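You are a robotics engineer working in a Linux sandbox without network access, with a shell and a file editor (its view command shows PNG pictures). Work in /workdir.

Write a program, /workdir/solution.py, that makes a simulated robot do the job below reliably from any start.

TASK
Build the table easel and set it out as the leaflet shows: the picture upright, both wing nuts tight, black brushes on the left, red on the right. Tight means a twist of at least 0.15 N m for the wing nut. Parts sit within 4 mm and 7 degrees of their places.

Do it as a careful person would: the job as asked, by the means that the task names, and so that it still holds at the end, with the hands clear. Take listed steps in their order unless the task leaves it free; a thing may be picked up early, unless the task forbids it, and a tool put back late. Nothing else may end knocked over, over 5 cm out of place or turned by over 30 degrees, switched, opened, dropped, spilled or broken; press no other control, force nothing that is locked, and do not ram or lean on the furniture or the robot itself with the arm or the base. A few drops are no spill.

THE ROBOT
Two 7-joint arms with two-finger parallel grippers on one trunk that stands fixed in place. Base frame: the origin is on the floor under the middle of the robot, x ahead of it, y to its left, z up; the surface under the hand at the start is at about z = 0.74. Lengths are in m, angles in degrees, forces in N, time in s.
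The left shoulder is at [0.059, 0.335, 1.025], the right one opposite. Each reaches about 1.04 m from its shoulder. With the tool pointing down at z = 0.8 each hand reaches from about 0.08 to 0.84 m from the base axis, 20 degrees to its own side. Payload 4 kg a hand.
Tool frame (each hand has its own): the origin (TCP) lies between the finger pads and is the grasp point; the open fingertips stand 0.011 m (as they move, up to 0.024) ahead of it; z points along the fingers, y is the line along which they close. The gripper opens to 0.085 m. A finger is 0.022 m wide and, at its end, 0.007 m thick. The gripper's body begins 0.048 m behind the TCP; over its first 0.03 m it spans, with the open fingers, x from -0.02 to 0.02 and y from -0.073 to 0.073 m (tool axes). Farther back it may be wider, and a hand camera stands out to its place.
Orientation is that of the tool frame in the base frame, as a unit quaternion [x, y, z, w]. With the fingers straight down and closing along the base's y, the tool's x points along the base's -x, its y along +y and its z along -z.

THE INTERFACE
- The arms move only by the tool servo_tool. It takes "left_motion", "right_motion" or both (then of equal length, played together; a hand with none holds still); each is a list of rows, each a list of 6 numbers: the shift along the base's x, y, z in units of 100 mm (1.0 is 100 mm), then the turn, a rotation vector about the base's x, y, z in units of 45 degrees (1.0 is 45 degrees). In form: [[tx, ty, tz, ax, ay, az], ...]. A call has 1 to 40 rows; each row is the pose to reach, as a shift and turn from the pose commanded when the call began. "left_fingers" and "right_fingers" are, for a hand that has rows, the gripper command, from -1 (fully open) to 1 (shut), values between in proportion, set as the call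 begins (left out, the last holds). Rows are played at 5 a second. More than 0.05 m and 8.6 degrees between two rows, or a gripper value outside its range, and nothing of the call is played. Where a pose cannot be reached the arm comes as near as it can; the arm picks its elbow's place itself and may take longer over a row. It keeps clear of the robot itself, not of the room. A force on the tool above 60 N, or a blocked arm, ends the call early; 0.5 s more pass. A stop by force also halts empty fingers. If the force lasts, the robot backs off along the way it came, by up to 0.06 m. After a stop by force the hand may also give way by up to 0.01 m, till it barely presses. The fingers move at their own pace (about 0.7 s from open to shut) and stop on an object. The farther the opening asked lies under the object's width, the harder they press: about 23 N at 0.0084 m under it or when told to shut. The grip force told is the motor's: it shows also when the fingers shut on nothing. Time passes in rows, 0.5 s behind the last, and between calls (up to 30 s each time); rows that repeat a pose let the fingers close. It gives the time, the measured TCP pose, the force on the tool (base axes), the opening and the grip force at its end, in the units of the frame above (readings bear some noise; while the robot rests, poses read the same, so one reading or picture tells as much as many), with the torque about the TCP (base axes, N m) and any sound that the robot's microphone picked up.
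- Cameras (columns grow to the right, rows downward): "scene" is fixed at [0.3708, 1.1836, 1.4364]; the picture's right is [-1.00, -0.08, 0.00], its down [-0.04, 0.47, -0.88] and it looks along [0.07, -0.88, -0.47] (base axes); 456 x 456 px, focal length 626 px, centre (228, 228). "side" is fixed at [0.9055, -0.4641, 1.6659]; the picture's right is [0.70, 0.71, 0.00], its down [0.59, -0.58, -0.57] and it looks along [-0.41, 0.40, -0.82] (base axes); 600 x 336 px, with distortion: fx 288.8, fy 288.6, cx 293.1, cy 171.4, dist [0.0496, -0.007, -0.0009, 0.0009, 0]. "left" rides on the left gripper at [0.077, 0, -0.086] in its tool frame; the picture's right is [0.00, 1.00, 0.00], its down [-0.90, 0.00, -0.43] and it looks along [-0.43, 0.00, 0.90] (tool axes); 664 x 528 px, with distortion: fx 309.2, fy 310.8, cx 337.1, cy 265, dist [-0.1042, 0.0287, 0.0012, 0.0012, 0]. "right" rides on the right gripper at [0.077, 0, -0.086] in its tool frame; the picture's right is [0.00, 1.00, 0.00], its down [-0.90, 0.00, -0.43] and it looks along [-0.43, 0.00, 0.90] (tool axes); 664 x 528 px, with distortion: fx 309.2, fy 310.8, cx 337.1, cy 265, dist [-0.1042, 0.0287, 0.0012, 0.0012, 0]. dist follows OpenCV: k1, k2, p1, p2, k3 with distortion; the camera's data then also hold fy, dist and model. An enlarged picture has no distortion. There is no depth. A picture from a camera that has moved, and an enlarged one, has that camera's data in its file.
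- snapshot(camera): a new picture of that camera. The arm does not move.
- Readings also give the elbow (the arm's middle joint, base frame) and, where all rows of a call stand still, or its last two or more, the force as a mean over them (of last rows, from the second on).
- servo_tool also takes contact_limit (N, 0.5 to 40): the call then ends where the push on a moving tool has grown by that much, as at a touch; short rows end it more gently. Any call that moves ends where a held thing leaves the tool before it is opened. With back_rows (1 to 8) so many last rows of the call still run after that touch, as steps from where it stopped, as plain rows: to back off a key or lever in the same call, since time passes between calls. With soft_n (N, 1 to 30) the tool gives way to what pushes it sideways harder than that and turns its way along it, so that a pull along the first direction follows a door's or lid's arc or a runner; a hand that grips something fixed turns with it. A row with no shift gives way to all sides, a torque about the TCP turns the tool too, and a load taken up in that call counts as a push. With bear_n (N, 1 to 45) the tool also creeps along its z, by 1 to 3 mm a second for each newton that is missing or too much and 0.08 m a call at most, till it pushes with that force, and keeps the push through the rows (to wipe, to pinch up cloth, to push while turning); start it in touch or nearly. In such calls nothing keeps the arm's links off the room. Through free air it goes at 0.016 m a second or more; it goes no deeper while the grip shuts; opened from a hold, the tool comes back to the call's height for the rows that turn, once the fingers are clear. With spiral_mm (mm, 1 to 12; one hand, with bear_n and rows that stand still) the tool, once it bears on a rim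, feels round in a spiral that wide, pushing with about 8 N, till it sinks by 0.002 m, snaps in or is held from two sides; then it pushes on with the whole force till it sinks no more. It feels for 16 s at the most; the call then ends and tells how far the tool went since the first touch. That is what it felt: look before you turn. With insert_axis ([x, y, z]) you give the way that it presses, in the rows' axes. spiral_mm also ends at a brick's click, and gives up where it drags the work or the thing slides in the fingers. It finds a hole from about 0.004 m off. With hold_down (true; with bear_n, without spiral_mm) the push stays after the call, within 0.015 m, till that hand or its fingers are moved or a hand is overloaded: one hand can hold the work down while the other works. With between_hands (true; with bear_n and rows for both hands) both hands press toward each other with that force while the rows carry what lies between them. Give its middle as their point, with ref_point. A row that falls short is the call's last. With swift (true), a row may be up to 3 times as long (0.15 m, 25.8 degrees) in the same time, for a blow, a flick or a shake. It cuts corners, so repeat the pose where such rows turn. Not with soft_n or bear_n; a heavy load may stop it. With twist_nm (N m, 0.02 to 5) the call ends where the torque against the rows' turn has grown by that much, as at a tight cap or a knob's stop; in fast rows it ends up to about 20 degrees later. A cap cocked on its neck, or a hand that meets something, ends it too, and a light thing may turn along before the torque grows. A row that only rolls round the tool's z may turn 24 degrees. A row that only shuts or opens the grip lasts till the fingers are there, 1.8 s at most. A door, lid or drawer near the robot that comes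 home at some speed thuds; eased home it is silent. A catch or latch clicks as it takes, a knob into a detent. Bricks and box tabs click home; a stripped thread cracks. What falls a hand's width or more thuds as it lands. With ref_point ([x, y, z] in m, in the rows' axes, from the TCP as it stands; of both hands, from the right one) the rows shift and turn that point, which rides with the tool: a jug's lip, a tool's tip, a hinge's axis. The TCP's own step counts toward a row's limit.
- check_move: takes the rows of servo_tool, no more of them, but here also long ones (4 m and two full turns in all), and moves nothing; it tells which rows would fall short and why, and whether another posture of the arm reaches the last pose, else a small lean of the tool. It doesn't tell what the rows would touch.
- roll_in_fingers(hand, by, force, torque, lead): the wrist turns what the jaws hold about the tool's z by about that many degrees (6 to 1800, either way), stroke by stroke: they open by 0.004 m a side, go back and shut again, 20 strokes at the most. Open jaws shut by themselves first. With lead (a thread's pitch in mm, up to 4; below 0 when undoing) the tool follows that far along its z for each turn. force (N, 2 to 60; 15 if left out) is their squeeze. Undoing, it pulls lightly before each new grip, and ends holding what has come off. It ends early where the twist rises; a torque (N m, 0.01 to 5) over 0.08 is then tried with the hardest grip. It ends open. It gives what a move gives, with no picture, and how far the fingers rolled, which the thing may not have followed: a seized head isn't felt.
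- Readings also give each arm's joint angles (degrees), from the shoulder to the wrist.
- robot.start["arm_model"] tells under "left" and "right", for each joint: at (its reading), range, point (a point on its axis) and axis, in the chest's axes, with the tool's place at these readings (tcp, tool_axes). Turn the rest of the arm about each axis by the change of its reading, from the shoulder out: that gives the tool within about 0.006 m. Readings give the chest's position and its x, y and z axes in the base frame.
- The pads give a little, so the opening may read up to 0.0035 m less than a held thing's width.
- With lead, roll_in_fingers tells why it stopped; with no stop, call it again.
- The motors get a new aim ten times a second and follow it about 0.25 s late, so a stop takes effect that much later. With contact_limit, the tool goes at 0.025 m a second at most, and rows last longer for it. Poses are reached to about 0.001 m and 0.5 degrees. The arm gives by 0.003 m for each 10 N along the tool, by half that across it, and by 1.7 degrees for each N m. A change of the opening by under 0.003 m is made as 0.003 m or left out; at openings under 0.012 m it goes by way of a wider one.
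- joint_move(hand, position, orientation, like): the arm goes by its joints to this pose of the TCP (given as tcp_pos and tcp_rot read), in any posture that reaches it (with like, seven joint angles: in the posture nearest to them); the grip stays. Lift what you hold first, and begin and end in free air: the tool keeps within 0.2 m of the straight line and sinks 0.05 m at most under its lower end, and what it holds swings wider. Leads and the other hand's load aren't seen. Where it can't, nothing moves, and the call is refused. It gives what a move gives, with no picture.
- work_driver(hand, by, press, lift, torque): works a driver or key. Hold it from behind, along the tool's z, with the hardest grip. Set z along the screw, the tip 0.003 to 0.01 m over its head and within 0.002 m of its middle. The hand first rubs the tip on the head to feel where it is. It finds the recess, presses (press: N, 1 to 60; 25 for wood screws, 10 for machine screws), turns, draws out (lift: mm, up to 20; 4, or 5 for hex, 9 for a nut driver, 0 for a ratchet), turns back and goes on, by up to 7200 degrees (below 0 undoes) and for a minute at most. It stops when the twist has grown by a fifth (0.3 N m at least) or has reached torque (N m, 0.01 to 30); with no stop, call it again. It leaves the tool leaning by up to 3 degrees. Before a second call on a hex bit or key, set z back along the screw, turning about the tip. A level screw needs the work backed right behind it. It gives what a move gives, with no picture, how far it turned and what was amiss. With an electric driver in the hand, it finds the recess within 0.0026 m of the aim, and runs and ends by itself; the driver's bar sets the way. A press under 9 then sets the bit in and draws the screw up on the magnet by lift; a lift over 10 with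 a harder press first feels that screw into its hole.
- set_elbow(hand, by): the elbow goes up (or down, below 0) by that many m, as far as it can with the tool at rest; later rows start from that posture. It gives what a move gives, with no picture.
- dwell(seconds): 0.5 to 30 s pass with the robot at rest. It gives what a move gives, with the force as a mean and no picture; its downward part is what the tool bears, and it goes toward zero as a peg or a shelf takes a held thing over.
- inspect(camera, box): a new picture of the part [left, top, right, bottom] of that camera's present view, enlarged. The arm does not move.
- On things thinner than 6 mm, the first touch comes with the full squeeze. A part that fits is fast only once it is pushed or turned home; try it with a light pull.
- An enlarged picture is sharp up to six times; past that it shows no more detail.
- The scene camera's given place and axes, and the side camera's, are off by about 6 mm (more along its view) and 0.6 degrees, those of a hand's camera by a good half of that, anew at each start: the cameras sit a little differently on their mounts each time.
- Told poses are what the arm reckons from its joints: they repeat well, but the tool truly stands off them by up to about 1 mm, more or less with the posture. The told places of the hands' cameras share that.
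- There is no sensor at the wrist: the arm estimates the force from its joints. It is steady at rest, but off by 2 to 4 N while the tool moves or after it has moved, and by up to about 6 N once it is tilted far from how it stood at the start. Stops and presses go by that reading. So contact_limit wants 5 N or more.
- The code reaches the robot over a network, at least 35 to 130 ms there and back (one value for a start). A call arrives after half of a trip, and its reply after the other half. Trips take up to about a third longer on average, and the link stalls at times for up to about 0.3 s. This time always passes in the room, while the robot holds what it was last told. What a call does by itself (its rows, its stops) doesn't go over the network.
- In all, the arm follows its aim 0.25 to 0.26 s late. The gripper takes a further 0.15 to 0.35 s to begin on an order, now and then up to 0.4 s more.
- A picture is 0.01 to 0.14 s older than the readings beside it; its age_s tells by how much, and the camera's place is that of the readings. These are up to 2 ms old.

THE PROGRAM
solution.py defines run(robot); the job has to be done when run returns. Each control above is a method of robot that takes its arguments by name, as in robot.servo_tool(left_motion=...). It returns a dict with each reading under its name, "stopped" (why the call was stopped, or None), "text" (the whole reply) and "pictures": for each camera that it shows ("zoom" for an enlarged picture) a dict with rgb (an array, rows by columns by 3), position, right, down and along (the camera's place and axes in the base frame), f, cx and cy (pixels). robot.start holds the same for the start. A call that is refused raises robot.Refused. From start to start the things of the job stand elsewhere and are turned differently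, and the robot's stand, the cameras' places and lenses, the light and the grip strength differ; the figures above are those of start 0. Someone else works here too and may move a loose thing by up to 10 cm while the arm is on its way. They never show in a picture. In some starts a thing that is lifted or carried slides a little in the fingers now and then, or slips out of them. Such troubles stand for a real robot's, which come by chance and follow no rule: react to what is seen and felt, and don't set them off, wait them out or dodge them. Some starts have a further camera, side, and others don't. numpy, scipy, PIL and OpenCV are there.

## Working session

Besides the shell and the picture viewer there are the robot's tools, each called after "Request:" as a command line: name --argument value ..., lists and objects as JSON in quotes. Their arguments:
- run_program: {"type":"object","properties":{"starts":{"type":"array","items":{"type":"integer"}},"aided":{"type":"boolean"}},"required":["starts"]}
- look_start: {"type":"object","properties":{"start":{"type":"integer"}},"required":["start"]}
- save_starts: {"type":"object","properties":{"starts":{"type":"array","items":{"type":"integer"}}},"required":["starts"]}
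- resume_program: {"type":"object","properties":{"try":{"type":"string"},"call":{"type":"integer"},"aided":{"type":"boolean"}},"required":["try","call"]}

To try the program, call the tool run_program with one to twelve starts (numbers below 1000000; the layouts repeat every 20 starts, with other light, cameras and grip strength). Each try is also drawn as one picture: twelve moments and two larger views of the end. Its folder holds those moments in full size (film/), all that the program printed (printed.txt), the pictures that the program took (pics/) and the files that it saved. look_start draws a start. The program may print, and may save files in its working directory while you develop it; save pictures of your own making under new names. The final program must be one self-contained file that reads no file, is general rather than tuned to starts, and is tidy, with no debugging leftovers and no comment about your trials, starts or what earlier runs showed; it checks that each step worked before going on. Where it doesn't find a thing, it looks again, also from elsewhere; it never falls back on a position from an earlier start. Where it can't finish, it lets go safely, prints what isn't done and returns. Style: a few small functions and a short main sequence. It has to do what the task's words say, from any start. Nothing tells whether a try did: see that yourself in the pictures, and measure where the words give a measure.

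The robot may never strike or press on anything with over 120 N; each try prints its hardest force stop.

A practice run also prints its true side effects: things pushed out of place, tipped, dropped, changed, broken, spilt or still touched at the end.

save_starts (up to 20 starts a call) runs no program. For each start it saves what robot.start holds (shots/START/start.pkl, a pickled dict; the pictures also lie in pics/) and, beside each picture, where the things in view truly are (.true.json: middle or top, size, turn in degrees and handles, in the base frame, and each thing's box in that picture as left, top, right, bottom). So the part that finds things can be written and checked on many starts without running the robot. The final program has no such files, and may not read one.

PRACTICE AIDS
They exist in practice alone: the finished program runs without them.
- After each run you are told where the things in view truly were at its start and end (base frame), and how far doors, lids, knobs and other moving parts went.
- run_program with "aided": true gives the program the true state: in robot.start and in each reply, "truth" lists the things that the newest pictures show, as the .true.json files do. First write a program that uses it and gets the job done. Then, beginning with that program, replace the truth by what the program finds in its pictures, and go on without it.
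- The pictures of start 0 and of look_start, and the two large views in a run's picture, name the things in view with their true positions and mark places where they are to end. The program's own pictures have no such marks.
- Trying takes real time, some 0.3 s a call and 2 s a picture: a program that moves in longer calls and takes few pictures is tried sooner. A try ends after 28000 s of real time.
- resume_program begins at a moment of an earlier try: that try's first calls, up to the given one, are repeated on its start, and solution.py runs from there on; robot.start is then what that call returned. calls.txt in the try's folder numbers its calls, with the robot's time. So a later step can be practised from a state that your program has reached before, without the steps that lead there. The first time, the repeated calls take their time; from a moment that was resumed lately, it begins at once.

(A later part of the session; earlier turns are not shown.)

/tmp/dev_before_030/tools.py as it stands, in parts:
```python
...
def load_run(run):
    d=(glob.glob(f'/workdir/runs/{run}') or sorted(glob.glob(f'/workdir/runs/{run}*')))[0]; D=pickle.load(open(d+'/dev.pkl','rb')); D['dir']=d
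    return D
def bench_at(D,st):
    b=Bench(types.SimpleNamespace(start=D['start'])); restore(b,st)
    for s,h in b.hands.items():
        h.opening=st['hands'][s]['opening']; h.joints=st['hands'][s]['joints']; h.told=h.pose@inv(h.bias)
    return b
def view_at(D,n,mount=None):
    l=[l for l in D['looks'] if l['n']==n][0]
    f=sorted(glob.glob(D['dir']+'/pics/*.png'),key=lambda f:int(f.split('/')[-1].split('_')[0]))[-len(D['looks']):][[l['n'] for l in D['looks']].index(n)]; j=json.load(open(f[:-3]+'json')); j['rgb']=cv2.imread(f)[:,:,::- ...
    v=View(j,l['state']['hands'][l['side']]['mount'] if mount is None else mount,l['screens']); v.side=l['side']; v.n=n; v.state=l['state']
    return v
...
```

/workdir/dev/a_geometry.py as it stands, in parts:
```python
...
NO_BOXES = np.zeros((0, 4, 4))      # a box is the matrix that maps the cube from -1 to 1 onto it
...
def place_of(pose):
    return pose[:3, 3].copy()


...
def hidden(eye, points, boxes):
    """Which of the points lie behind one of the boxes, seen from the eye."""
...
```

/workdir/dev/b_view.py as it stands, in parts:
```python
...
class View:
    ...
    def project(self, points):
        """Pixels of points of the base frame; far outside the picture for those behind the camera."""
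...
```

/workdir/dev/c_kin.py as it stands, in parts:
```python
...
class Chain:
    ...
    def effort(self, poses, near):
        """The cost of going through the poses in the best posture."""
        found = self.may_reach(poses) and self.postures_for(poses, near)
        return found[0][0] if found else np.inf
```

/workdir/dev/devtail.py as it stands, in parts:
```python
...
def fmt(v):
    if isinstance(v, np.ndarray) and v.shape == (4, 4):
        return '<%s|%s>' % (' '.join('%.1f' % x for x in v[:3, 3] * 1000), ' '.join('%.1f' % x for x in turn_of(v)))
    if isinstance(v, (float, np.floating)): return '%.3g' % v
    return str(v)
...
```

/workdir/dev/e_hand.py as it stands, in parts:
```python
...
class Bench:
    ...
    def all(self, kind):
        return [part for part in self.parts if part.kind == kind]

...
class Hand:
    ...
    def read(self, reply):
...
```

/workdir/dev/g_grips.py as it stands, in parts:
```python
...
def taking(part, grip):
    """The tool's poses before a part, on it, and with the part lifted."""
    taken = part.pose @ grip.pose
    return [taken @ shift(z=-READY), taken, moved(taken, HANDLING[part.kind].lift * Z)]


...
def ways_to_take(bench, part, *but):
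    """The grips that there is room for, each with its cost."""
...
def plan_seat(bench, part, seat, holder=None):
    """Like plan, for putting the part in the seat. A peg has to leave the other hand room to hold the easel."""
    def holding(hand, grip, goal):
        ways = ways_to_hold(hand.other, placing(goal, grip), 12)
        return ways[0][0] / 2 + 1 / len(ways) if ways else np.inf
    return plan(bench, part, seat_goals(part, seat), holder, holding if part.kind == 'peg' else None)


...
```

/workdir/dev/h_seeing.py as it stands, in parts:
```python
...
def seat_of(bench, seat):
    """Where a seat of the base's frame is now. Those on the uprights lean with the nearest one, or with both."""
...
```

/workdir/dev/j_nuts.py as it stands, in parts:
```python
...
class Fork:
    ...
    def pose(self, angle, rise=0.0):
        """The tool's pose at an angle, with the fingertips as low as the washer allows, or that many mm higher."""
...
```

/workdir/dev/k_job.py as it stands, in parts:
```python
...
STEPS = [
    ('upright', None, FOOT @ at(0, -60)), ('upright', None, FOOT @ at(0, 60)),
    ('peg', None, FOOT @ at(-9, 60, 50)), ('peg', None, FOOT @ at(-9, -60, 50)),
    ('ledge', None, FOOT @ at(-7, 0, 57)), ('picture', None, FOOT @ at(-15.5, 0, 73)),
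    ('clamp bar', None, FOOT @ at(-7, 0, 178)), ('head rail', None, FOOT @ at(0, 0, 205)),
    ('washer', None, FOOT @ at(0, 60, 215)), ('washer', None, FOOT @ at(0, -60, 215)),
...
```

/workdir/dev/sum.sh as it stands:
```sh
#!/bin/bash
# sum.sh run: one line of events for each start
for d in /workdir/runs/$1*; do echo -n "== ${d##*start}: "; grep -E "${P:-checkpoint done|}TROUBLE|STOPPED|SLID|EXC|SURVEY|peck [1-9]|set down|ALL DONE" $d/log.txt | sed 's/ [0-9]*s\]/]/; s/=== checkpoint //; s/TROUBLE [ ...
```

Request:
run_program --starts '[42,45,46,49,53,55,56,57,59,54]'

```text
start 42: the program ran to its end; ended at 2056 s after 1197 calls; force stops 0; side effects: none; picture: runs/032_start42/film.png
truly, at the start (base frame, m): easel base middle [0.61, -0.09, 0.77], turned -89.0 degrees; easel upright middle [0.695, 0.259, 0.859], turned -91.0 degrees; ledge peg middle [0.534, -0.315, 0.761], turned -90.0 degrees; steel washer middle [0.53, -0.415, 0.756], turned -90.0 degrees; blue water pot middle [0.794, -0.44, 0.761], turned 78.0 degrees; easel upright middle [0.693, 0.139, 0.859], turned -91.0 degrees; ledge peg middle [0.534, -0.365, 0.761], turned -90.0 degrees; steel washer middle [0.53, -0.465, 0.756], turned -90.0 degrees; blue water pot middle [0.412, -0.382, 0.761], turned -49.0 degrees; easel ledge middle [0.586, 0.201, 0.757], turned -91.0 degrees; painted landscape block middle [0.641, 0.2, 0.798], turned -91.0 degrees; easel clamp bar middle [0.521, 0.202, 0.758], turned -91.0 degrees; easel head rail middle [0.458, 0.203, 0.758], turned -91.0 degrees; four well china palette middle [0.591, -0.39, 0.754], turned -90.0 degrees; black mop paintbrush middle [0.708, -0.315, 0.83], turned -90.0 degrees; black mop paintbrush middle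 [0.708, -0.415, 0.83], turned -90.0 degrees
truly, at the end (base frame, m): easel base middle [0.637, -0.099, 0.77], turned -84.0 degrees; easel upright middle [0.717, -0.151, 0.875], turned -84.0 degrees; ledge peg middle [0.7, -0.153, 0.815], turned -90.0 degrees; steel washer middle [0.74, -0.148, 0.976], turned -85.0 degrees; blue water pot middle [0.794, -0.44, 0.761], turned 78.0 degrees; easel upright middle [0.705, -0.031, 0.875], turned -84.0 degrees; ledge peg middle [0.688, -0.033, 0.815], turned -94.0 degrees; steel washer middle [0.728, -0.029, 0.976], turned -79.0 degrees; blue water pot middle [0.412, -0.382, 0.761], turned -49.0 degrees; easel ledge middle [0.696, -0.092, 0.833], turned -84.0 degrees; painted landscape block middle [0.699, -0.092, 0.891], turned -84.0 degrees; easel clamp bar middle [0.719, -0.09, 0.944], turned -84.0 degrees; easel head rail middle [0.732, -0.089, 0.97], turned -85.0 degrees; four well china palette middle [0.591, -0.39, 0.754], turned -90.0 degrees; black mop paintbrush middle [0.708, -0.315, 0.83], turned -90.0 degrees; black mop paintbrush middle [0.708, -0.415, 0.83], turned -90.0 degrees
Stopped: the nut is not where it was ['nut']
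[1197 2056s] real 2.67e+03 cpu 332

start 45: the program ran to its end; ended at 2316 s after 1402 calls; force stops 0; side effects: none; picture: runs/032_start45/film.png
truly, at the start (base frame, m): easel base middle [0.461, -0.004, 0.77], turned -91.0 degrees; easel upright middle [0.563, 0.368, 0.859], turned -87.0 degrees; ledge peg middle [0.384, -0.215, 0.761], turned -90.0 degrees; steel washer middle [0.38, -0.315, 0.756], turned -90.0 degrees; blue water pot middle [0.628, -0.307, 0.761], turned 36.0 degrees; easel upright middle [0.569, 0.248, 0.859], turned -87.0 degrees; ledge peg middle [0.384, -0.265, 0.761], turned -90.0 degrees; steel washer middle [0.38, -0.365, 0.756], turned -90.0 degrees; blue water pot middle [0.477, -0.543, 0.761], turned 23.0 degrees; easel ledge middle [0.458, 0.302, 0.757], turned -87.0 degrees; painted landscape block middle [0.513, 0.305, 0.798], turned -87.0 degrees; easel clamp bar middle [0.733, 0.119, 0.747], turned 57.0 degrees; easel head rail middle [0.331, 0.295, 0.758], turned -87.0 degrees; four well china palette middle [0.441, -0.29, 0.754], turned -90.0 degrees; black mop paintbrush middle [0.558, -0.215, 0.83], turned -90.0 degrees; black mop paintbrush middle [0.558, -0.315, 0.83], turned -90.0 degrees
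truly, at the end (base frame, m): easel base middle [0.465, -0.002, 0.77], turned -93.0 degrees; easel upright middle [0.543, 0.054, 0.875], turned -93.0 degrees; ledge peg middle [0.526, 0.055, 0.815], turned -93.0 degrees; steel washer middle [0.559, -0.067, 0.976], turned -117.0 degrees; blue water pot middle [0.409, 0.113, 0.781], turned 34.0 degrees; easel upright middle [0.537, -0.065, 0.875], turned -93.0 degrees; ledge peg middle [0.52, -0.064, 0.815], turned -103.0 degrees; steel washer middle [0.565, 0.053, 0.976], turned -91.0 degrees; blue water pot middle [0.398, -0.111, 0.781], turned 39.0 degrees; easel ledge middle [0.525, -0.005, 0.833], turned -93.0 degrees; painted landscape block middle [0.528, -0.004, 0.891], turned -93.0 degrees; easel clamp bar middle [0.548, -0.006, 0.944], turned -93.0 degrees; easel head rail middle [0.561, -0.006, 0.97], turned -93.0 degrees; four well china palette middle [0.402, 0.002, 0.768], turned -93.0 degrees; black mop paintbrush middle [0.544, 0.122, 0.844], turned -59.0 degrees; black mop paintbrush middle [0.49, 0.128, 0.844], turned -81.0 degrees
all done
[1402 2316s] real 3.51e+03 cpu 464

start 46: the program ran to its end; ended at 1512 s after 932 calls; force stops 0; side effects: none; picture: runs/032_start46/film.png
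truly, at the start (base frame, m): easel base middle [0.515, -0.038, 0.77], turned -82.0 degrees; easel upright middle [0.595, 0.343, 0.859], turned -90.0 degrees; ledge peg middle [0.434, -0.265, 0.761], turned -90.0 degrees; steel washer middle [0.43, -0.365, 0.756], turned -90.0 degrees; blue water pot middle [0.504, -0.518, 0.761], turned 138.0 degrees; easel upright middle [0.595, 0.223, 0.859], turned -90.0 degrees; ledge peg middle [0.434, -0.315, 0.761], turned -90.0 degrees; steel washer middle [0.43, -0.415, 0.756], turned -90.0 degrees; blue water pot middle [0.692, -0.444, 0.761], turned -175.0 degrees; easel ledge middle [0.487, 0.283, 0.757], turned -90.0 degrees; painted landscape block middle [0.542, 0.283, 0.798], turned -90.0 degrees; easel clamp bar middle [0.647, 0.289, 0.752], turned -95.0 degrees; easel head rail middle [0.359, 0.284, 0.758], turned -90.0 degrees; four well china palette middle [0.491, -0.34, 0.754], turned -90.0 degrees; black mop paintbrush middle [0.608, -0.265, 0.83], turned -90.0 degrees; black mop paintbrush middle [0.608, -0.365, 0.83], turned -90.0 degrees
truly, at the end (base frame, m): easel base middle [0.518, -0.036, 0.77], turned -84.0 degrees; easel upright middle [0.586, 0.032, 0.875], turned -84.0 degrees; ledge peg middle [0.569, 0.031, 0.815], turned -84.0 degrees; steel washer middle [0.43, -0.365, 0.756], turned -90.0 degrees; blue water pot middle [0.504, -0.518, 0.761], turned 138.0 degrees; easel upright middle [0.634, -0.131, 0.769], turned 0.0 degrees; ledge peg middle [1.076, 0.188, 0.747], turned -2.0 degrees; steel washer middle [0.43, -0.415, 0.756], turned -90.0 degrees; blue water pot middle [0.692, -0.444, 0.761], turned -175.0 degrees; easel ledge middle [0.487, 0.283, 0.757], turned -90.0 degrees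; painted landscape block middle [0.542, 0.283, 0.798], turned -90.0 degrees; easel clamp bar middle [0.646, 0.289, 0.752], turned -95.0 degrees; easel head rail middle [0.359, 0.284, 0.758], turned -90.0 degrees; four well china palette middle [0.491, -0.34, 0.754], turned -90.0 degrees; black mop paintbrush middle [0.608, -0.265, 0.83], turned -90.0 degrees; black mop paintbrush middle [0.608, -0.365, 0.83], turned -90.0 degrees
Stopped: the peg is not where it was ['peg']
[932 1512s] real 1.59e+03 cpu 279

start 49: the program ran to its end; ended at 3149 s after 1796 calls; force stops 0; side effects: none; picture: runs/032_start49/film.png
truly, at the start (base frame, m): easel base middle [0.604, 0.015, 0.77], turned -95.0 degrees; easel upright middle [0.705, 0.39, 0.859], turned -89.0 degrees; ledge peg middle [0.534, -0.215, 0.761], turned -90.0 degrees; steel washer middle [0.53, -0.315, 0.756], turned -90.0 degrees; blue water pot middle [0.438, -0.08, 0.761], turned -130.0 degrees; easel upright middle [0.707, 0.27, 0.859], turned -89.0 degrees; ledge peg middle [0.534, -0.265, 0.761], turned -90.0 degrees; steel washer middle [0.53, -0.365, 0.756], turned -90.0 degrees; blue water pot middle [0.653, -0.496, 0.761], turned -88.0 degrees; easel ledge middle [0.598, 0.328, 0.757], turned -89.0 degrees; painted landscape block middle [0.653, 0.329, 0.798], turned -89.0 degrees; easel clamp bar middle [0.533, 0.328, 0.758], turned -89.0 degrees; easel head rail middle [0.47, 0.327, 0.758], turned -89.0 degrees; four well china palette middle [0.591, -0.29, 0.754], turned -90.0 degrees; black mop paintbrush middle [0.708, -0.215, 0.83], turned -90.0 degrees; black mop paintbrush middle [0.708, -0.315, 0.83], turned -90.0 degrees
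truly, at the end (base frame, m): easel base middle [0.609, 0.013, 0.77], turned -94.0 degrees; easel upright middle [0.679, -0.052, 0.875], turned -94.0 degrees; ledge peg middle [0.662, -0.051, 0.815], turned -100.0 degrees; steel washer middle [0.701, -0.054, 0.976], turned -132.0 degrees; blue water pot middle [0.555, 0.129, 0.781], turned -120.0 degrees; easel upright middle [0.688, 0.067, 0.875], turned -94.0 degrees; ledge peg middle [0.671, 0.069, 0.815], turned -103.0 degrees; steel washer middle [0.71, 0.065, 0.976], turned -103.0 degrees; blue water pot middle [0.539, -0.093, 0.781], turned -93.0 degrees; easel ledge middle [0.668, 0.009, 0.833], turned -94.0 degrees; painted landscape block middle [0.671, 0.009, 0.891], turned -94.0 degrees; easel clamp bar middle [0.692, 0.007, 0.944], turned -94.0 degrees; easel head rail middle [0.705, 0.005, 0.97], turned -94.0 degrees; four well china palette middle [0.546, 0.018, 0.768], turned -94.0 degrees; black mop paintbrush middle [0.693, 0.133, 0.844], turned -95.0 degrees; black mop paintbrush middle [0.636, 0.139, 0.844], turned -64.0 degrees
all done
[1796 3149s] real 4.79e+03 cpu 790

start 53: the program ran to its end; ended at 12581 s after 6830 calls; force stops 0; side effects: none; picture: runs/032_start53/film.png
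truly, at the start (base frame, m): easel base middle [0.414, -0.043, 0.77], turned -83.0 degrees; easel upright middle [0.494, 0.32, 0.859], turned -88.0 degrees; ledge peg middle [0.334, -0.265, 0.761], turned -90.0 degrees; steel washer middle [0.33, -0.365, 0.756], turned -90.0 degrees; blue water pot middle [0.473, -0.479, 0.761], turned 178.0 degrees; easel upright middle [0.498, 0.2, 0.859], turned -88.0 degrees; ledge peg middle [0.334, -0.315, 0.761], turned -90.0 degrees; steel washer middle [0.33, -0.415, 0.756], turned -90.0 degrees; blue water pot middle [0.696, -0.538, 0.761], turned -19.0 degrees; easel ledge middle [0.388, 0.257, 0.757], turned -88.0 degrees; painted landscape block middle [0.443, 0.258, 0.798], turned -88.0 degrees; easel clamp bar middle [0.323, 0.255, 0.758], turned -88.0 degrees; easel head rail middle [0.26, 0.252, 0.758], turned -88.0 degrees; four well china palette middle [0.391, -0.34, 0.754], turned -90.0 degrees; black mop paintbrush middle [0.508, -0.265, 0.83], turned -90.0 degrees; black mop paintbrush middle [0.508, -0.365, 0.83], turned -90.0 degrees
truly, at the end (base frame, m): easel base middle [0.414, -0.043, 0.77], turned -83.0 degrees; easel upright middle [0.494, 0.32, 0.859], turned -88.0 degrees; ledge peg middle [0.334, -0.265, 0.761], turned -90.0 degrees; steel washer middle [0.33, -0.365, 0.756], turned -90.0 degrees; blue water pot middle [0.473, -0.479, 0.761], turned 178.0 degrees; easel upright middle [0.498, 0.2, 0.859], turned -88.0 degrees; ledge peg middle [0.334, -0.315, 0.761], turned -90.0 degrees; steel washer middle [0.33, -0.415, 0.756], turned -90.0 degrees; blue water pot middle [0.696, -0.538, 0.761], turned -19.0 degrees; easel ledge middle [0.388, 0.257, 0.757], turned -88.0 degrees; painted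 landscape block middle [0.443, 0.258, 0.798], turned -88.0 degrees; easel clamp bar middle [0.323, 0.255, 0.758], turned -88.0 degrees; easel head rail middle [0.26, 0.252, 0.758], turned -88.0 degrees; four well china palette middle [0.391, -0.34, 0.754], turned -90.0 degrees; black mop paintbrush middle [0.508, -0.265, 0.83], turned -90.0 degrees; black mop paintbrush middle [0.508, -0.365, 0.83], turned -90.0 degrees
Stopped: the upright is not where it was ['upright']
[6830 12580s] real 1.12e+04 cpu 2.79e+03

start 55: the program ran to its end; ended at 1804 s after 991 calls; force stops 0; side effects: none; picture: runs/032_start55/film.png
truly, at the start (base frame, m): easel base middle [0.397, -0.035, 0.77], turned -92.0 degrees; easel upright middle [0.48, 0.346, 0.859], turned -88.0 degrees; ledge peg middle [0.334, -0.265, 0.761], turned -90.0 degrees; steel washer middle [0.33, -0.365, 0.756], turned -90.0 degrees; blue water pot middle [0.582, -0.292, 0.761], turned 74.0 degrees; easel upright middle [0.484, 0.226, 0.859], turned -88.0 degrees; ledge peg middle [0.334, -0.315, 0.761], turned -90.0 degrees; steel washer middle [0.33, -0.415, 0.756], turned -90.0 degrees; blue water pot middle [0.22, -0.509, 0.761], turned 130.0 degrees; easel ledge middle [0.374, 0.282, 0.757], turned -88.0 degrees; painted landscape block middle [0.429, 0.284, 0.798], turned -88.0 degrees; easel clamp bar middle [0.309, 0.28, 0.758], turned -88.0 degrees; easel head rail middle [0.246, 0.278, 0.758], turned -88.0 degrees; four well china palette middle [0.391, -0.34, 0.754], turned -90.0 degrees; black mop paintbrush middle [0.508, -0.265, 0.83], turned -90.0 degrees; black mop paintbrush middle [0.508, -0.365, 0.83], turned -90.0 degrees
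truly, at the end (base frame, m): easel base middle [0.398, -0.034, 0.77], turned -92.0 degrees; easel upright middle [0.47, -0.097, 0.875], turned -92.0 degrees; ledge peg middle [0.459, 0.024, 0.815], turned -92.0 degrees; steel washer middle [0.493, -0.097, 0.976], turned -87.0 degrees; blue water pot middle [0.582, -0.292, 0.761], turned 74.0 degrees; easel upright middle [0.476, 0.023, 0.875], turned -92.0 degrees; ledge peg middle [0.453, -0.096, 0.816], turned -90.0 degrees; steel washer middle [0.498, 0.023, 0.976], turned -71.0 degrees; blue water pot middle [0.22, -0.509, 0.761], turned 130.0 degrees; easel ledge middle [0.458, -0.036, 0.834], turned -92.0 degrees; painted landscape block middle [0.461, -0.038, 0.891], turned -92.0 degrees; easel clamp bar middle [0.481, -0.037, 0.944], turned -92.0 degrees; easel head rail middle [0.494, -0.036, 0.97], turned -92.0 degrees; four well china palette middle [0.391, -0.34, 0.754], turned -90.0 degrees; black mop paintbrush middle [0.508, -0.265, 0.83], turned -90.0 degrees; black mop paintbrush middle [0.508, -0.365, 0.83], turned -90.0 degrees
Stopped: the nut is not where it was ['nut']
[991 1804s] real 2.23e+03 cpu 432

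start 56: the program ran to its end; ended at 414 s after 267 calls; force stops 0; side effects: none; picture: runs/032_start56/film.png
truly, at the start (base frame, m): easel base middle [0.404, -0.035, 0.77], turned -83.0 degrees; easel upright middle [0.508, 0.32, 0.859], turned -90.0 degrees; ledge peg middle [0.334, -0.265, 0.761], turned -90.0 degrees; steel washer middle [0.33, -0.365, 0.756], turned -90.0 degrees; blue water pot middle [0.553, -0.504, 0.761], turned 86.0 degrees; easel upright middle [0.508, 0.2, 0.859], turned -90.0 degrees; ledge peg middle [0.334, -0.315, 0.761], turned -90.0 degrees; steel washer middle [0.33, -0.415, 0.756], turned -90.0 degrees; blue water pot middle [0.283, -0.361, 0.767], turned -100.0 degrees; easel ledge middle [0.4, 0.26, 0.757], turned -90.0 degrees; painted landscape block middle [0.455, 0.26, 0.798], turned -90.0 degrees; easel clamp bar middle [0.335, 0.26, 0.758], turned -90.0 degrees; easel head rail middle [0.272, 0.26, 0.758], turned -90.0 degrees; four well china palette middle [0.391, -0.34, 0.754], turned -90.0 degrees; black mop paintbrush middle [0.508, -0.265, 0.83], turned -90.0 degrees; black mop paintbrush middle [0.508, -0.365, 0.83], turned -90.0 degrees
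truly, at the end (base frame, m): easel base middle [0.405, -0.034, 0.77], turned -84.0 degrees; easel upright middle [0.486, -0.085, 0.875], turned -84.0 degrees; ledge peg middle [0.456, 0.032, 0.816], turned -84.0 degrees; steel washer middle [0.33, -0.365, 0.756], turned -90.0 degrees; blue water pot middle [0.553, -0.504, 0.761], turned 86.0 degrees; easel upright middle [0.473, 0.034, 0.875], turned -84.0 degrees; ledge peg middle [0.334, -0.315, 0.761], turned -90.0 degrees; steel washer middle [0.33, -0.415, 0.756], turned -90.0 degrees; blue water pot middle [0.283, -0.361, 0.767], turned -100.0 degrees; easel ledge middle [0.4, 0.26, 0.757], turned -90.0 degrees; painted landscape block middle [0.455, 0.26, 0.798], turned -90.0 degrees; easel clamp bar middle [0.335, 0.26, 0.758], turned -90.0 degrees; easel head rail middle [0.272, 0.26, 0.758], turned -90.0 degrees; four well china palette middle [0.391, -0.34, 0.754], turned -90.0 degrees; black mop paintbrush middle [0.508, -0.265, 0.83], turned -90.0 degrees; black mop paintbrush middle [0.508, -0.365, 0.83], turned -90.0 degrees
Stopped: the peg is not where it was ['peg']
[267 414s] real 529 cpu 73.1

start 57: the program ran to its end; ended at 707 s after 408 calls; force stops 0; side effects: none; picture: runs/032_start57/film.png
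truly, at the start (base frame, m): easel base middle [0.575, 0.006, 0.77], turned -90.0 degrees; easel upright middle [0.691, 0.365, 0.859], turned -88.0 degrees; ledge peg middle [0.534, -0.215, 0.761], turned -90.0 degrees; steel washer middle [0.53, -0.315, 0.756], turned -90.0 degrees; blue water pot middle [0.75, -0.1, 0.761], turned -166.0 degrees; easel upright middle [0.695, 0.245, 0.859], turned -88.0 degrees; ledge peg middle [0.534, -0.265, 0.761], turned -90.0 degrees; steel washer middle [0.53, -0.365, 0.756], turned -90.0 degrees; blue water pot middle [0.786, -0.334, 0.761], turned -146.0 degrees; easel ledge middle [0.585, 0.302, 0.757], turned -88.0 degrees; painted landscape block middle [0.64, 0.304, 0.798], turned -88.0 degrees; easel clamp bar middle [0.926, 0.293, 0.747], turned -74.0 degrees; easel head rail middle [0.457, 0.299, 0.758], turned -88.0 degrees; four well china palette middle [0.591, -0.29, 0.754], turned -90.0 degrees; black mop paintbrush middle [0.708, -0.215, 0.83], turned -90.0 degrees; black mop paintbrush middle [0.708, -0.315, 0.83], turned -90.0 degrees
truly, at the end (base frame, m): easel base middle [0.576, 0.005, 0.77], turned -89.0 degrees; easel upright middle [0.651, -0.054, 0.875], turned -89.0 degrees; ledge peg middle [0.634, -0.054, 0.815], turned -96.0 degrees; steel washer middle [0.53, -0.315, 0.756], turned -90.0 degrees; blue water pot middle [0.75, -0.1, 0.761], turned -166.0 degrees; easel upright middle [0.65, 0.066, 0.875], turned -89.0 degrees; ledge peg middle [0.633, 0.066, 0.815], turned -99.0 degrees; steel washer middle [0.53, -0.365, 0.756], turned -90.0 degrees; blue water pot middle [0.786, -0.334, 0.761], turned -146.0 degrees; easel ledge middle [0.635, 0.006, 0.833], turned -89.0 degrees;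 painted landscape block middle [0.639, 0.006, 0.891], turned -89.0 degrees; easel clamp bar middle [0.926, 0.293, 0.747], turned -74.0 degrees; easel head rail middle [0.457, 0.299, 0.758], turned -88.0 degrees; four well china palette middle [0.591, -0.29, 0.754], turned -90.0 degrees; black mop paintbrush middle [0.708, -0.215, 0.83], turned -90.0 degrees; black mop paintbrush middle [0.708, -0.315, 0.83], turned -90.0 degrees
Stopped: the clamp bar is not where it was ['clamp bar']
[408 707s] real 918 cpu 179

start 59: the program ran to its end; ended at 587 s after 351 calls; force stops 0; side effects: none; picture: runs/032_start59/film.png
truly, at the start (base frame, m): easel base middle [0.419, -0.047, 0.77], turned -84.0 degrees; easel upright middle [0.495, 0.335, 0.859], turned -86.0 degrees; ledge peg middle [0.334, -0.265, 0.761], turned -90.0 degrees; steel washer middle [0.33, -0.365, 0.756], turned -90.0 degrees; blue water pot middle [0.583, -0.424, 0.761], turned 115.0 degrees; easel upright middle [0.503, 0.216, 0.859], turned -86.0 degrees; ledge peg middle [0.334, -0.315, 0.761], turned -90.0 degrees; steel washer middle [0.33, -0.415, 0.756], turned -90.0 degrees; blue water pot middle [0.592, -0.272, 0.761], turned -24.0 degrees; easel ledge middle [0.391, 0.267, 0.757], turned -86.0 degrees; painted landscape block middle [0.446, 0.272, 0.798], turned -86.0 degrees; easel clamp bar middle [0.327, 0.263, 0.758], turned -86.0 degrees; easel head rail middle [0.264, 0.258, 0.758], turned -86.0 degrees; four well china palette middle [0.391, -0.34, 0.754], turned -90.0 degrees; black mop paintbrush middle [0.508, -0.265, 0.83], turned -90.0 degrees; black mop paintbrush middle [0.508, -0.365, 0.83], turned -90.0 degrees
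truly, at the end (base frame, m): easel base middle [0.42, -0.046, 0.77], turned -84.0 degrees; easel upright middle [0.5, -0.098, 0.875], turned -84.0 degrees; ledge peg middle [0.471, 0.019, 0.816], turned -84.0 degrees; steel washer middle [0.33, -0.365, 0.756], turned -90.0 degrees; blue water pot middle [0.583, -0.424, 0.761], turned 115.0 degrees; easel upright middle [0.488, 0.021, 0.875], turned -84.0 degrees; ledge peg middle [0.484, -0.1, 0.816], turned -80.0 degrees; steel washer middle [0.33, -0.415, 0.756], turned -90.0 degrees; blue water pot middle [0.592, -0.272, 0.761], turned -24.0 degrees; easel ledge middle [0.391, 0.267, 0.757], turned -86.0 degrees; painted landscape block middle [0.446, 0.272, 0.798], turned -86.0 degrees; easel clamp bar middle [0.327, 0.263, 0.758], turned -86.0 degrees; easel head rail middle [0.264, 0.258, 0.758], turned -86.0 degrees; four well china palette middle [0.391, -0.34, 0.754], turned -90.0 degrees; black mop paintbrush middle [0.508, -0.265, 0.83], turned -90.0 degrees; black mop paintbrush middle [0.508, -0.365, 0.83], turned -90.0 degrees
Stopped: the ledge is not where it was ['ledge']
[351 587s] real 781 cpu 122

start 54: the program ran to its end; ended at 2498 s after 1610 calls; force stops 0; side effects: none; picture: runs/032_start54/film.png
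truly, at the start (base frame, m): easel base middle [0.471, 0.124, 0.77], turned -90.0 degrees; easel upright middle [0.557, 0.476, 0.859], turned -94.0 degrees; ledge peg middle [0.384, -0.115, 0.761], turned -90.0 degrees; steel washer middle [0.38, -0.215, 0.756], turned -90.0 degrees; blue water pot middle [0.297, 0.047, 0.761], turned -109.0 degrees; easel upright middle [0.548, 0.357, 0.859], turned -94.0 degrees; ledge peg middle [0.384, -0.165, 0.761], turned -90.0 degrees; steel washer middle [0.38, -0.265, 0.756], turned -90.0 degrees; blue water pot middle [0.557, -0.354, 0.761], turned 128.0 degrees; easel ledge middle [0.445, 0.425, 0.757], turned -94.0 degrees; painted landscape block middle [0.5, 0.421, 0.798], turned -94.0 degrees; easel clamp bar middle [0.38, 0.43, 0.758], turned -94.0 degrees; easel head rail middle [0.317, 0.435, 0.758], turned -94.0 degrees; four well china palette middle [0.441, -0.19, 0.754], turned -90.0 degrees; black mop paintbrush middle [0.558, -0.115, 0.83], turned -90.0 degrees; black mop paintbrush middle [0.558, -0.215, 0.83], turned -90.0 degrees
truly, at the end (base frame, m): easel base middle [0.473, 0.125, 0.77], turned -91.0 degrees; easel upright middle [0.546, 0.064, 0.875], turned -91.0 degrees; ledge peg middle [0.531, 0.183, 0.815], turned -107.0 degrees; steel washer middle [0.568, 0.063, 0.976], turned -160.0 degrees; blue water pot middle [0.408, 0.014, 0.781], turned -96.0 degrees; easel upright middle [0.549, 0.183, 0.875], turned -91.0 degrees; ledge peg middle [0.529, 0.064, 0.815], turned -97.0 degrees; steel washer middle [0.571, 0.182, 0.976], turned -164.0 degrees; blue water pot middle [0.413, 0.238, 0.781], turned 111.0 degrees; easel ledge middle [0.532, 0.123, 0.833], turned -91.0 degrees; painted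 landscape block middle [0.535, 0.125, 0.891], turned -91.0 degrees; easel clamp bar middle [0.556, 0.123, 0.944], turned -91.0 degrees; easel head rail middle [0.568, 0.123, 0.97], turned -92.0 degrees; four well china palette middle [0.409, 0.125, 0.768], turned -91.0 degrees; black mop paintbrush middle [0.55, 0.25, 0.844], turned -92.0 degrees; black mop paintbrush middle [0.496, 0.252, 0.844], turned -61.0 degrees
all done
[1610 2498s] real 3.97e+03 cpu 301
```

```bash
cd /workdir; W=700 dev/sum.sh 032; cat dev/seg.sh
```

```text
== 42: 107 peck; 115 done uprightx2; 197 SLID; 223 done pegx2; 345 done ledge; 374 done picture; 405 done clamp bar; 435 done head rail; 470 done washerx2; 713 done nut; 737 set down nut; 744 T nut LOSTx2; 776 SLID; 776 T arm cannot reach there; 783 set down nut; 822 T nut did not catch its thread; 823 T nut LOSTx11; 1196 STOPPED the nut LOST

== 45: 105 peck; 113 done uprightx2; 217 done pegx2; 331 done ledge; 359 done picture; 399 done clamp bar; 431 done head rail; 469 done washerx2; 532 set down nut; 748 done nut; 768 set down nut; 781 T nut LOSTx2; 1094 done nut; 1107 SLID; 1128 done palette; 1173 done potx2; 1242 done brushx6; 1357 done pot; 1368 done palette; 1375 done pot; 1376 done brushx2; 1398 ALL DONE

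== 46: 87 done uprightx2; 184 T peg LOST; 188 T there is no room for the hand; 189 done peg; 251 T peg LOST; 306 set down peg; 365 T peg LOST; 778 T peg was not found; 852 T peg LOSTx13; 928 STOPPED the peg LOST

== 49: 101 done uprightx2; 202 done peg; 265 T peg LOST; 282 done peg; 317 done ledge; 347 done picture; 379 done clamp bar; 409 done head rail; 444 done washerx2; 499 set down nutx2; 738 done nut; 760 SLID; 761 T nut LOSTx3; 1103 set down nut; 1106 T nut LOSTx2; 1163 SLID; 1171 set down nut; 1174 T nut LOSTx2; 1473 done nut; 1505 done palette; 1557 done potx2; 1633 done brushx6; 1761 done pot; 1769 done palette; 1770 done pot; 1777 done brushx2; 1795 ALL DONE

== 53: 557 T upright was not found; 888 T upright LOST; 1430 T upright was not foundx2; 2020 T upright LOST; 2502 T upright was not foundx2; 3136 T upright LOSTx3; 3662 T upright was not foundx7; 6814 T upright LOSTx6; 6829 STOPPED the upright LOST

== 54: 104 done uprightx2; 206 done pegx2; 313 done ledge; 354 done picture; 384 peckx2; 396 SLID; 407 peckx5; 445 SLID; 448 peckx3; 474 SLID; 478 peck; 483 SLID; 494 peckx5; 539 done clamp bar; 565 SLID; 569 peckx2; 580 SLIDx4; 601 T head rail stuck on its way; 609 set down head rail; 635 SLID; 639 peck; 641 SLID; 645 peck; 648 SLID; 659 peck; 668 done head rail; 704 done washerx2; 759 SLID; 765 set down nut; 1040 done nut; 1070 set down nut; 1276 done nut; 1362 done palette; 1396 done potx2; 1475 done brushx6; 1581 done pot; 1582 done palette; 1595 done pot; 1602 done brushx2; 1609 ALL DONE

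== 55: 131 done uprightx2; 229 done pegx2; 335 done ledge; 352 SLID; 363 done picture; 392 done clamp bar; 426 done head rail; 464 done washerx2; 527 set down nut; 536 T nut LOSTx12; 901 SLID; 912 set down nut; 920 T nut LOST; 946 set down nut; 987 STOPPED the nut LOST

== 56: 123 done uprightx2; 220 done peg; 220 T peg LOSTx15; 266 STOPPED the peg LOST

== 57: 94 peck; 103 done uprightx2; 203 done pegx2; 320 done ledge; 349 done picture; 359 T clamp bar LOSTx15; 404 STOPPED the clamp bar LOST

== 59: 131 done uprightx2; 233 done pegx2; 302 T ledge LOSTx15; 350 STOPPED the ledge LOST

#!/bin/bash
# seg.sh run from to [pattern to drop]
cat /workdir/runs/$1*/log.txt | awk -F'[][ ]' -v a=$2 -v b=$3 '$2>=a && $2<=b' | grep -v "    later\|  upright <\|  rectangle\|checkpoint trouble" | grep -Ev "${4:-XXXX}" | sed 's/ [0-9]*s\]/]/; s/  */ /g' | awk '!s[$0]++' | cut -c1-${W:-170}
```

View /workdir/runs/032_start54/film.png

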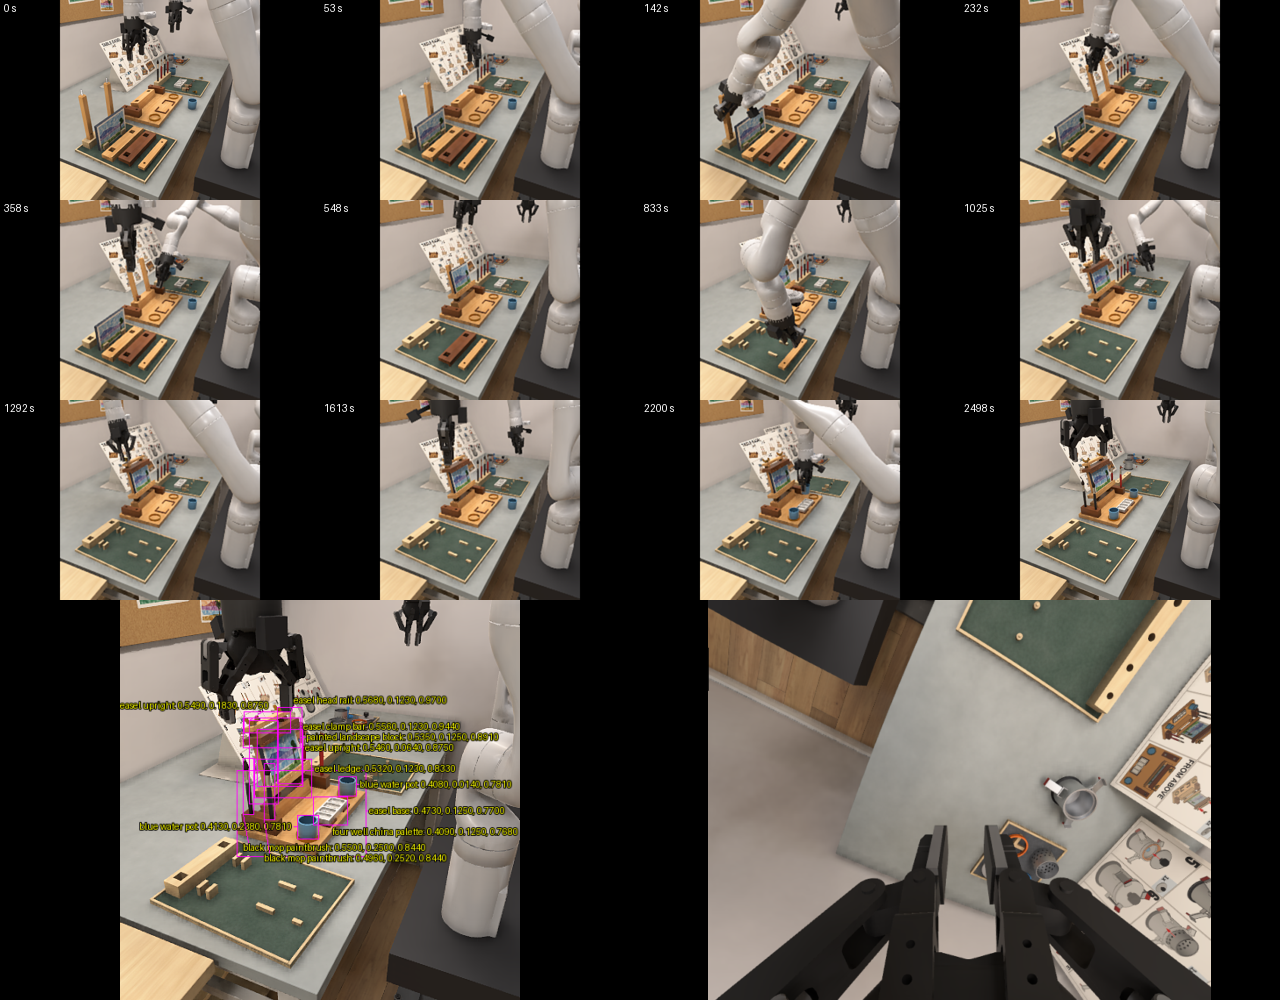

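```bash
cd /workdir; dev/seg.sh 032_start53 0 100 "creep|group|  \* " | head -32; echo; dev/seg.sh 032_start56 220 222 | head; echo; dev/seg.sh 032_start57 349 363 | head -14; echo;  dev/seg.sh 032_start59 302 303 | tail -5; cat dev/tools.py | grep -A12 "^def load_run\|^def bench_at" | head -40
```

```text
[50] bases [0.81 0.83 0.83 0.89 0.12 0. 0.23 0.1 0.16 0.27 0.28 0.16]
[56] calibrate left [-0.36 1.12 0.91 -0.32 0.27 -0.04] <414.0 -43.5 740.1|0.0 0.0 6.6> 0.791
[58] wood tray <348.9 255.2 740.0|0.0 0.0 1.7> 0.617
[58] packed upright <0.3 0.5 0.0|-0.0 0.0 -0.0> 0.0851
[58] packed upright <-0.7 -0.3 -0.0|-0.0 -0.1 0.2> 0.263
[58] packed ledge <-0.7 -0.4 0.0|0.0 -0.0 -0.1> 0.328
[58] packed picture <-0.4 -1.7 -0.0|0.1 -0.1 0.2> 0.243
[58] packed clamp bar <-1.9 0.3 0.0|0.0 -0.0 -0.0> 0.246
[58] packed head rail <0.9 -0.2 -0.0|0.0 0.0 0.1> 0.183
[81] calibrate right [-1.69 -0.43 -6.87 -0.15 -0.08 0.03] <414.1 -43.7 740.4|0.0 0.0 7.0> 0.797
[83] small tray <390.2 -340.0 740.1|-0.0 -0.0 0.3> 0.942
[83] packed peg <0.4 0.2 0.0|0.0 0.0 -0.0> 0.868
[83] packed peg <-0.4 -0.1 -0.0|0.0 0.0 -0.4> 0.772
[83] packed washer <-0.2 -0.2 0.0|-0.0 -0.0 -0.0> 0.673
[83] packed washer <-0.1 -0.4 0.0|-0.0 -0.0 -0.0> 0.885
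[83] packed palette <0.5 0.6 0.0|-0.0 -0.1 -0.1> 0.411
[83] packed brush <0.8 -0.2 0.0|-0.0 0.1 0.0> 0.95
[83] black [43. 41. 37.]
[83] packed brush <0.4 0.1 0.0|-0.0 0.0 0.0> 0.87
[83] red [134. 46. 40.]
[83] packed brush <0.9 -0.2 0.0|0.1 0.1 0.0> 0.917
[83] black [45. 44. 40.]
[83] packed brush <1.7 -1.1 0.1|0.0 0.2 0.0> 0.79
[83] red [135. 46. 42.]
[83] === checkpoint survey
[97] recognise upright <368.0 246.0 740.0|0.0 0.0 0.0> <358.7 146.5 755.6|1.3 -128.7 -124.2> 0.497 0.278 [0.45 0.33 0.3 0.5 0.3 0.33 0.43 0.36 0.33 0.48 0.38 0.33]

[220] group base 4 inf <1.8 0.9 0.1|-0.1 0.0 -0.7> 0.702
[220] seated peg <0.4 0.9 0.1|-0.0 0.1 0.3> 0.8
[220] === checkpoint done peg
[220] plan peg inf 0
[220] plan push inf
[220] TROUBLE peg the peg is not where it was

[349] group base 7 inf <-0.1 0.3 -0.7|-0.2 0.2 0.1> 0.698
[349] group base 7 inf <-0.2 -0.2 -0.5|-0.0 0.1 -0.0> 0.71
[349] seated picture <-0.4 0.1 -0.5|-0.0 0.5 -0.2> 0.958
[349] === checkpoint done picture
[359] recognise clamp bar <924.0 288.0 740.0|0.0 0.0 12.0> <925.8 294.3 742.4|-1.2 8.9 15.6> 0.971 0.611 [0.97 0.54 0.25 0.25 0.33 0.97 0.35 0.23 0.97 0.94 0.45 0.97]
[359] plan clamp bar inf 0
[359] plan push inf
[359] TROUBLE clamp bar the clamp bar is not where it was
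[362] group clamp bar 1 inf <0.3 -0.0 -0.1|-0.0 0.0 -0.0> 0.984
[362] plan clamp bar inf 0
[362] plan push inf
[362] TROUBLE clamp bar the clamp bar is not where it was

[302] seated peg <0.1 0.7 0.5|-0.0 0.1 -0.2> 0.875
[302] === checkpoint done peg
[302] plan ledge inf 0
[302] plan push inf
[302] TROUBLE ledge the ledge is not where it was
def load_run(run):
    d=(glob.glob(f'/workdir/runs/{run}') or sorted(glob.glob(f'/workdir/runs/{run}*')))[0]; D=pickle.load(open(d+'/dev.pkl','rb')); D['dir']=d
    return D
def bench_at(D,st):
    b=Bench(types.SimpleNamespace(start=D['start'])); restore(b,st)
    for s,h in b.hands.items():
        h.opening=st['hands'][s]['opening']; h.joints=st['hands'][s]['joints']; h.told=h.pose@inv(h.bias)
    return b
def view_at(D,n,mount=None):
    l=[l for l in D['looks'] if l['n']==n][0]
    f=sorted(glob.glob(D['dir']+'/pics/*.png'),key=lambda f:int(f.split('/')[-1].split('_')[0]))[-len(D['looks']):][[l['n'] for l in D['looks']].index(n)]; j=json.load(open(f[:-3]+'json')); j['rgb']=cv2.imread(f)[:,:,::-1]
    v=View(j,l['state']['hands'][l['side']]['mount'] if mount is None else mount,l['screens']); v.side=l['side']; v.n=n; v.state=l['state']
    return v
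def views_of(D):
    st=D['states'][max(D['states'])] if D['states'] else D['looks'][-1]['state']
    return [view_at(D,l['n'],st['hands'][l['side']]['mount']) for l in D['looks']]
```

```bash
cd /workdir; cat > /tmp/nw.py <<'EOF'
exec(open('/workdir/dev/tools.py').read())
def trace(*a):
    if a[0]=='plan': print('  ',*map(fmt,a))
for run,n,kind,k in (('032_start56',220,'peg',3),('032_start57',359,'clamp bar',6),('032_start59',302,'ledge',4)):
    D=load_run(run); b=bench_at(D,D['states'][n]); b.parts+=b.lost; p=[p for p in b.all(kind) if p.seat is None][0]
    print(run,fmt(p.pose),[q.kind for q in b.parts if q.seat is None and q.kind in('pot','nut')]); c=b.clutter
    near=np.linalg.norm(c[:,:2,3]-p.pose[:2,3],axis=1)<.2; print(len(c),[tuple(int(v) for v in (x[0,3]*1e3,x[1,3]*1e3,x[2,2]*1e3)) for x in c[near]][:40])
    W=ways_to_take(b,p); print(len(W), sum(np.isfinite(h.chain.effort(taking(p,g),h.joints)) for c,g in W for h in b.hands.values()))
    b.clutter=NO_BOXES; W=ways_to_take(b,p); print(len(W), sum(np.isfinite(h.chain.effort(taking(p,g),h.joints)) for c,g in W for h in b.hands.values())); plan_seat(b,p,seat_of(b,STEPS[k][2]))
EOF
python3 /tmp/nw.py; grep -h "packed palette" runs/03*/log.txt | awk '{printf "%s ",$NF}'; echo;  grep -h "packed" runs/03*/log.txt | grep -v "palette" | awk '{print $NF,$4}' | sort -n | head -16 | tr '\n' ';'; grep -h "\] wood tray\|\] small tray" runs/03*/log.txt | awk '{printf "%s ",$NF}'
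```

```text
032_start56 <328.1 -314.8 761.0|-0.0 -0.0 0.2> []
591 [(172, -382, 30), (172, -367, 30), (172, -202, 30), (187, -367, 30), (187, -262, 30), (202, -367, 30), (202, -352, 30), (202, -262, 30), (262, -382, 60), (262, -367, 60), (262, -352, 60), (277, -382, 60), (277, -337, 60), (292, -382, 60), (292, -367, 60), (292, -352, 60), (292, -337, 60), (307, -367, 60), (307, -352, 60)]
0 0
54 34
   plan peg 7.89 17 left <-25.0 6.4 17.5|-5.8 153.9 -27.1> <0.0 0.0 0.0|-15.0 0.0 0.0>
032_start57 <925.8 294.3 742.4|-1.2 8.9 15.6> []
555 [(832, 292, 60), (907, 187, 30), (907, 457, 30), (922, 457, 30), (967, 457, 30), (1027, 457, 30)]
43 0
48 0
   plan clamp bar inf 0
032_start59 <392.6 267.9 746.0|0.0 0.0 4.0> []
589 [(382, 412, 60), (382, 427, 30), (412, 412, 45), (457, 412, 45), (457, 427, 45), (472, 412, 45), (487, 412, 45), (487, 427, 45), (517, 412, 60)]
0 0
4 4
   plan ledge 2.49 1 left <-0.0 88.2 24.9|105.4 105.4 -36.3> <0.0 0.0 0.0|0.0 0.0 0.0>
0.627 0.711 1 0.722 0.789 0.844 1 0.411 0.411 0.367 0.422 0.49 0.389 0.733 
0.0544 clamp;0.071 clamp;0.0769 clamp;0.0851 upright;0.158 clamp;0.183 head;0.243 picture;0.246 clamp;0.263 upright;0.328 ledge;0.413 head;0.438 head;0.442 washer;0.45 brush;0.452 brush;0.46 brush;0.883 0.963 0.865 0.953 0.871 0.957 0.87 0.979 0.883 0.979 0.792 0.963 0.883 0.963 0.895 0.874 0.617 0.942 0.754 0.937 0.871 0.947 0.81 0.984 0.87 0.926 0.779 0.969 
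```

```bash
cd /workdir; cat dev/show.py | head -30; grep -A32 "^def stereo" dev/b_view.py; cat > /tmp/cl.py <<'EOF'
exec(open('/workdir/dev/tools.py').read())
tiles=[]
for run,n,c in (('032_start59',302,(.45,.38)),('032_start57',359,(.85,.3)),('032_start56',220,(.3,-.33))):
    D=load_run(run); b=bench_at(D,D['states'][n]); vs=[view_at(D,l['n']) for l in D['looks'][:24]]
    P=np.array([*c,.75]); sc=[(np.linalg.norm(v.project(P[None])[0]-np.array(v.size)/2)+1e4*hidden(place_of(v.pose),P[None],v.screens)[0],i) for i,v in enumerate(vs)]
    v=vs[min(sc)[1]]; im=np.ascontiguousarray(v.rgb).copy()
    for x in b.clutter:
        a,t=v.project(np.array([[x[0,3],x[1,3],.74],[x[0,3],x[1,3],.74+x[2,2]]])).astype(int)
        if np.abs(np.r_[a,t]).max()<2000: cv2.circle(im,tuple(map(int,t)),2,(255,0,255),-1)
    u=np.clip(v.project(P[None])[0].astype(int),170,np.array(v.size)-170); tiles.append(cv2.resize(im[u[1]-170:u[1]+170,u[0]-170:u[0]+170],(440,440)))
cv2.imwrite('/tmp/a.png',np.hstack(tiles)[:,:,::-1])
EOF
python3 /tmp/cl.py
```

```text
# show.py run cols zoom kind[:i]|all n1 n2 ... : views with the model overlay, cropped about a part
exec(open('/workdir/dev/tools.py').read())
D=load_run(sys.argv[1]); cols=int(sys.argv[2]); size=int(sys.argv[3]); what=sys.argv[4]; ims=[]
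for a in sys.argv[5:]:
    plain=a.endswith('p'); n=int(a.rstrip('p'))
    v=view_at(D,n); later=[l for l in D['looks'] if l['n']>n]
    b=bench_at(D,v.state); k=1
    if what!='all':
        kind,i,half=(what.split(':')+['0','40'])[:3] if what.count(':')<2 else what.split(':')
        p=b.all(kind)[int(i)]; c=v.project(corners_of(p.boxes).mean(0)[None])[0]; r=float(half)*MM*v.focal[0]/np.linalg.norm(corners_of(p.boxes).mean(0)-place_of(v.pose))
        k=size/(2*r)
    else: k=size/v.size[0]
    k=min(k,8)
    im=cv2.resize(np.ascontiguousarray(v.rgb[:,:,::-1]),None,fx=k,fy=k,interpolation=cv2.INTER_CUBIC)
    if not plain:
      for p in b.parts:
        P,T=v.contour(p.shape,p.pose,b.screens(p))
        for u,w in v.project(carry(p.pose,P)): cv2.circle(im,(int(round(((u+.5)*k-.5)*16)),int(round(((w+.5)*k-.5)*16))),14,(255,0,255),-1,cv2.LINE_AA,4)
    if what!='all': im=cv2.getRectSubPix(im,(size,size),tuple(map(float,c*k)))
    cv2.putText(im,str(n),(4,14),0,.5,(0,255,255),1); ims.append(im)
sheet(ims,cols)
def stereo(first, second):
    """The points that two views from a small step apart show sharply: rows of place, and colour over the table's grey."""
    way = carry(inv(first.pose), place_of(second.pose))
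    down = unit(np.cross(Z, way))
    pixels = np.stack(np.meshgrid(np.arange(-380, 380), np.arange(-380, 380), [300]), -1)[:, :, 0]
    rays = pixels / 300 @ np.array([unit(way), down, np.cross(unit(way), down)]) @ first.pose[:3, :3].T
    spots = [view.project(place_of(view.pose) + rays) for view in (first, second)]
    tones = [view.sample(view.tone, spot) for view, spot in zip((first, second), spots)]
    matcher = cv2.StereoSGBM_create(0, 80, 5, 600, 2400, 1, 31, 15, 80, 1, cv2.STEREO_SGBM_MODE_HH)
    shifts = matcher.compute(*[np.clip((tone - 3.2) * 104, 0, 255).astype(np.uint8) for tone in tones]) / 16
    grain = cv2.blur(np.abs(tones[0] - np.roll(tones[0], 2, axis=1)).max(axis=2), (5, 5))
    sure = (shifts > 8) & (cv2.morphologyEx(shifts, cv2.MORPH_GRADIENT, np.ones((5, 5))) < 1.2) & first.inside(spots[0], 6)
    sure &= grain > 0.06
    points = place_of(first.pose) + rays[sure] * 300 * np.linalg.norm(way) / shifts[sure][:, None]
    colours = (first.sample(first.rgb, spots[0])[sure] + 4.0) / first.grey
    return np.c_[points, colours][second.inside(second.project(points), 6) & (distance_to(first.screens, points) > 0.04)]
```

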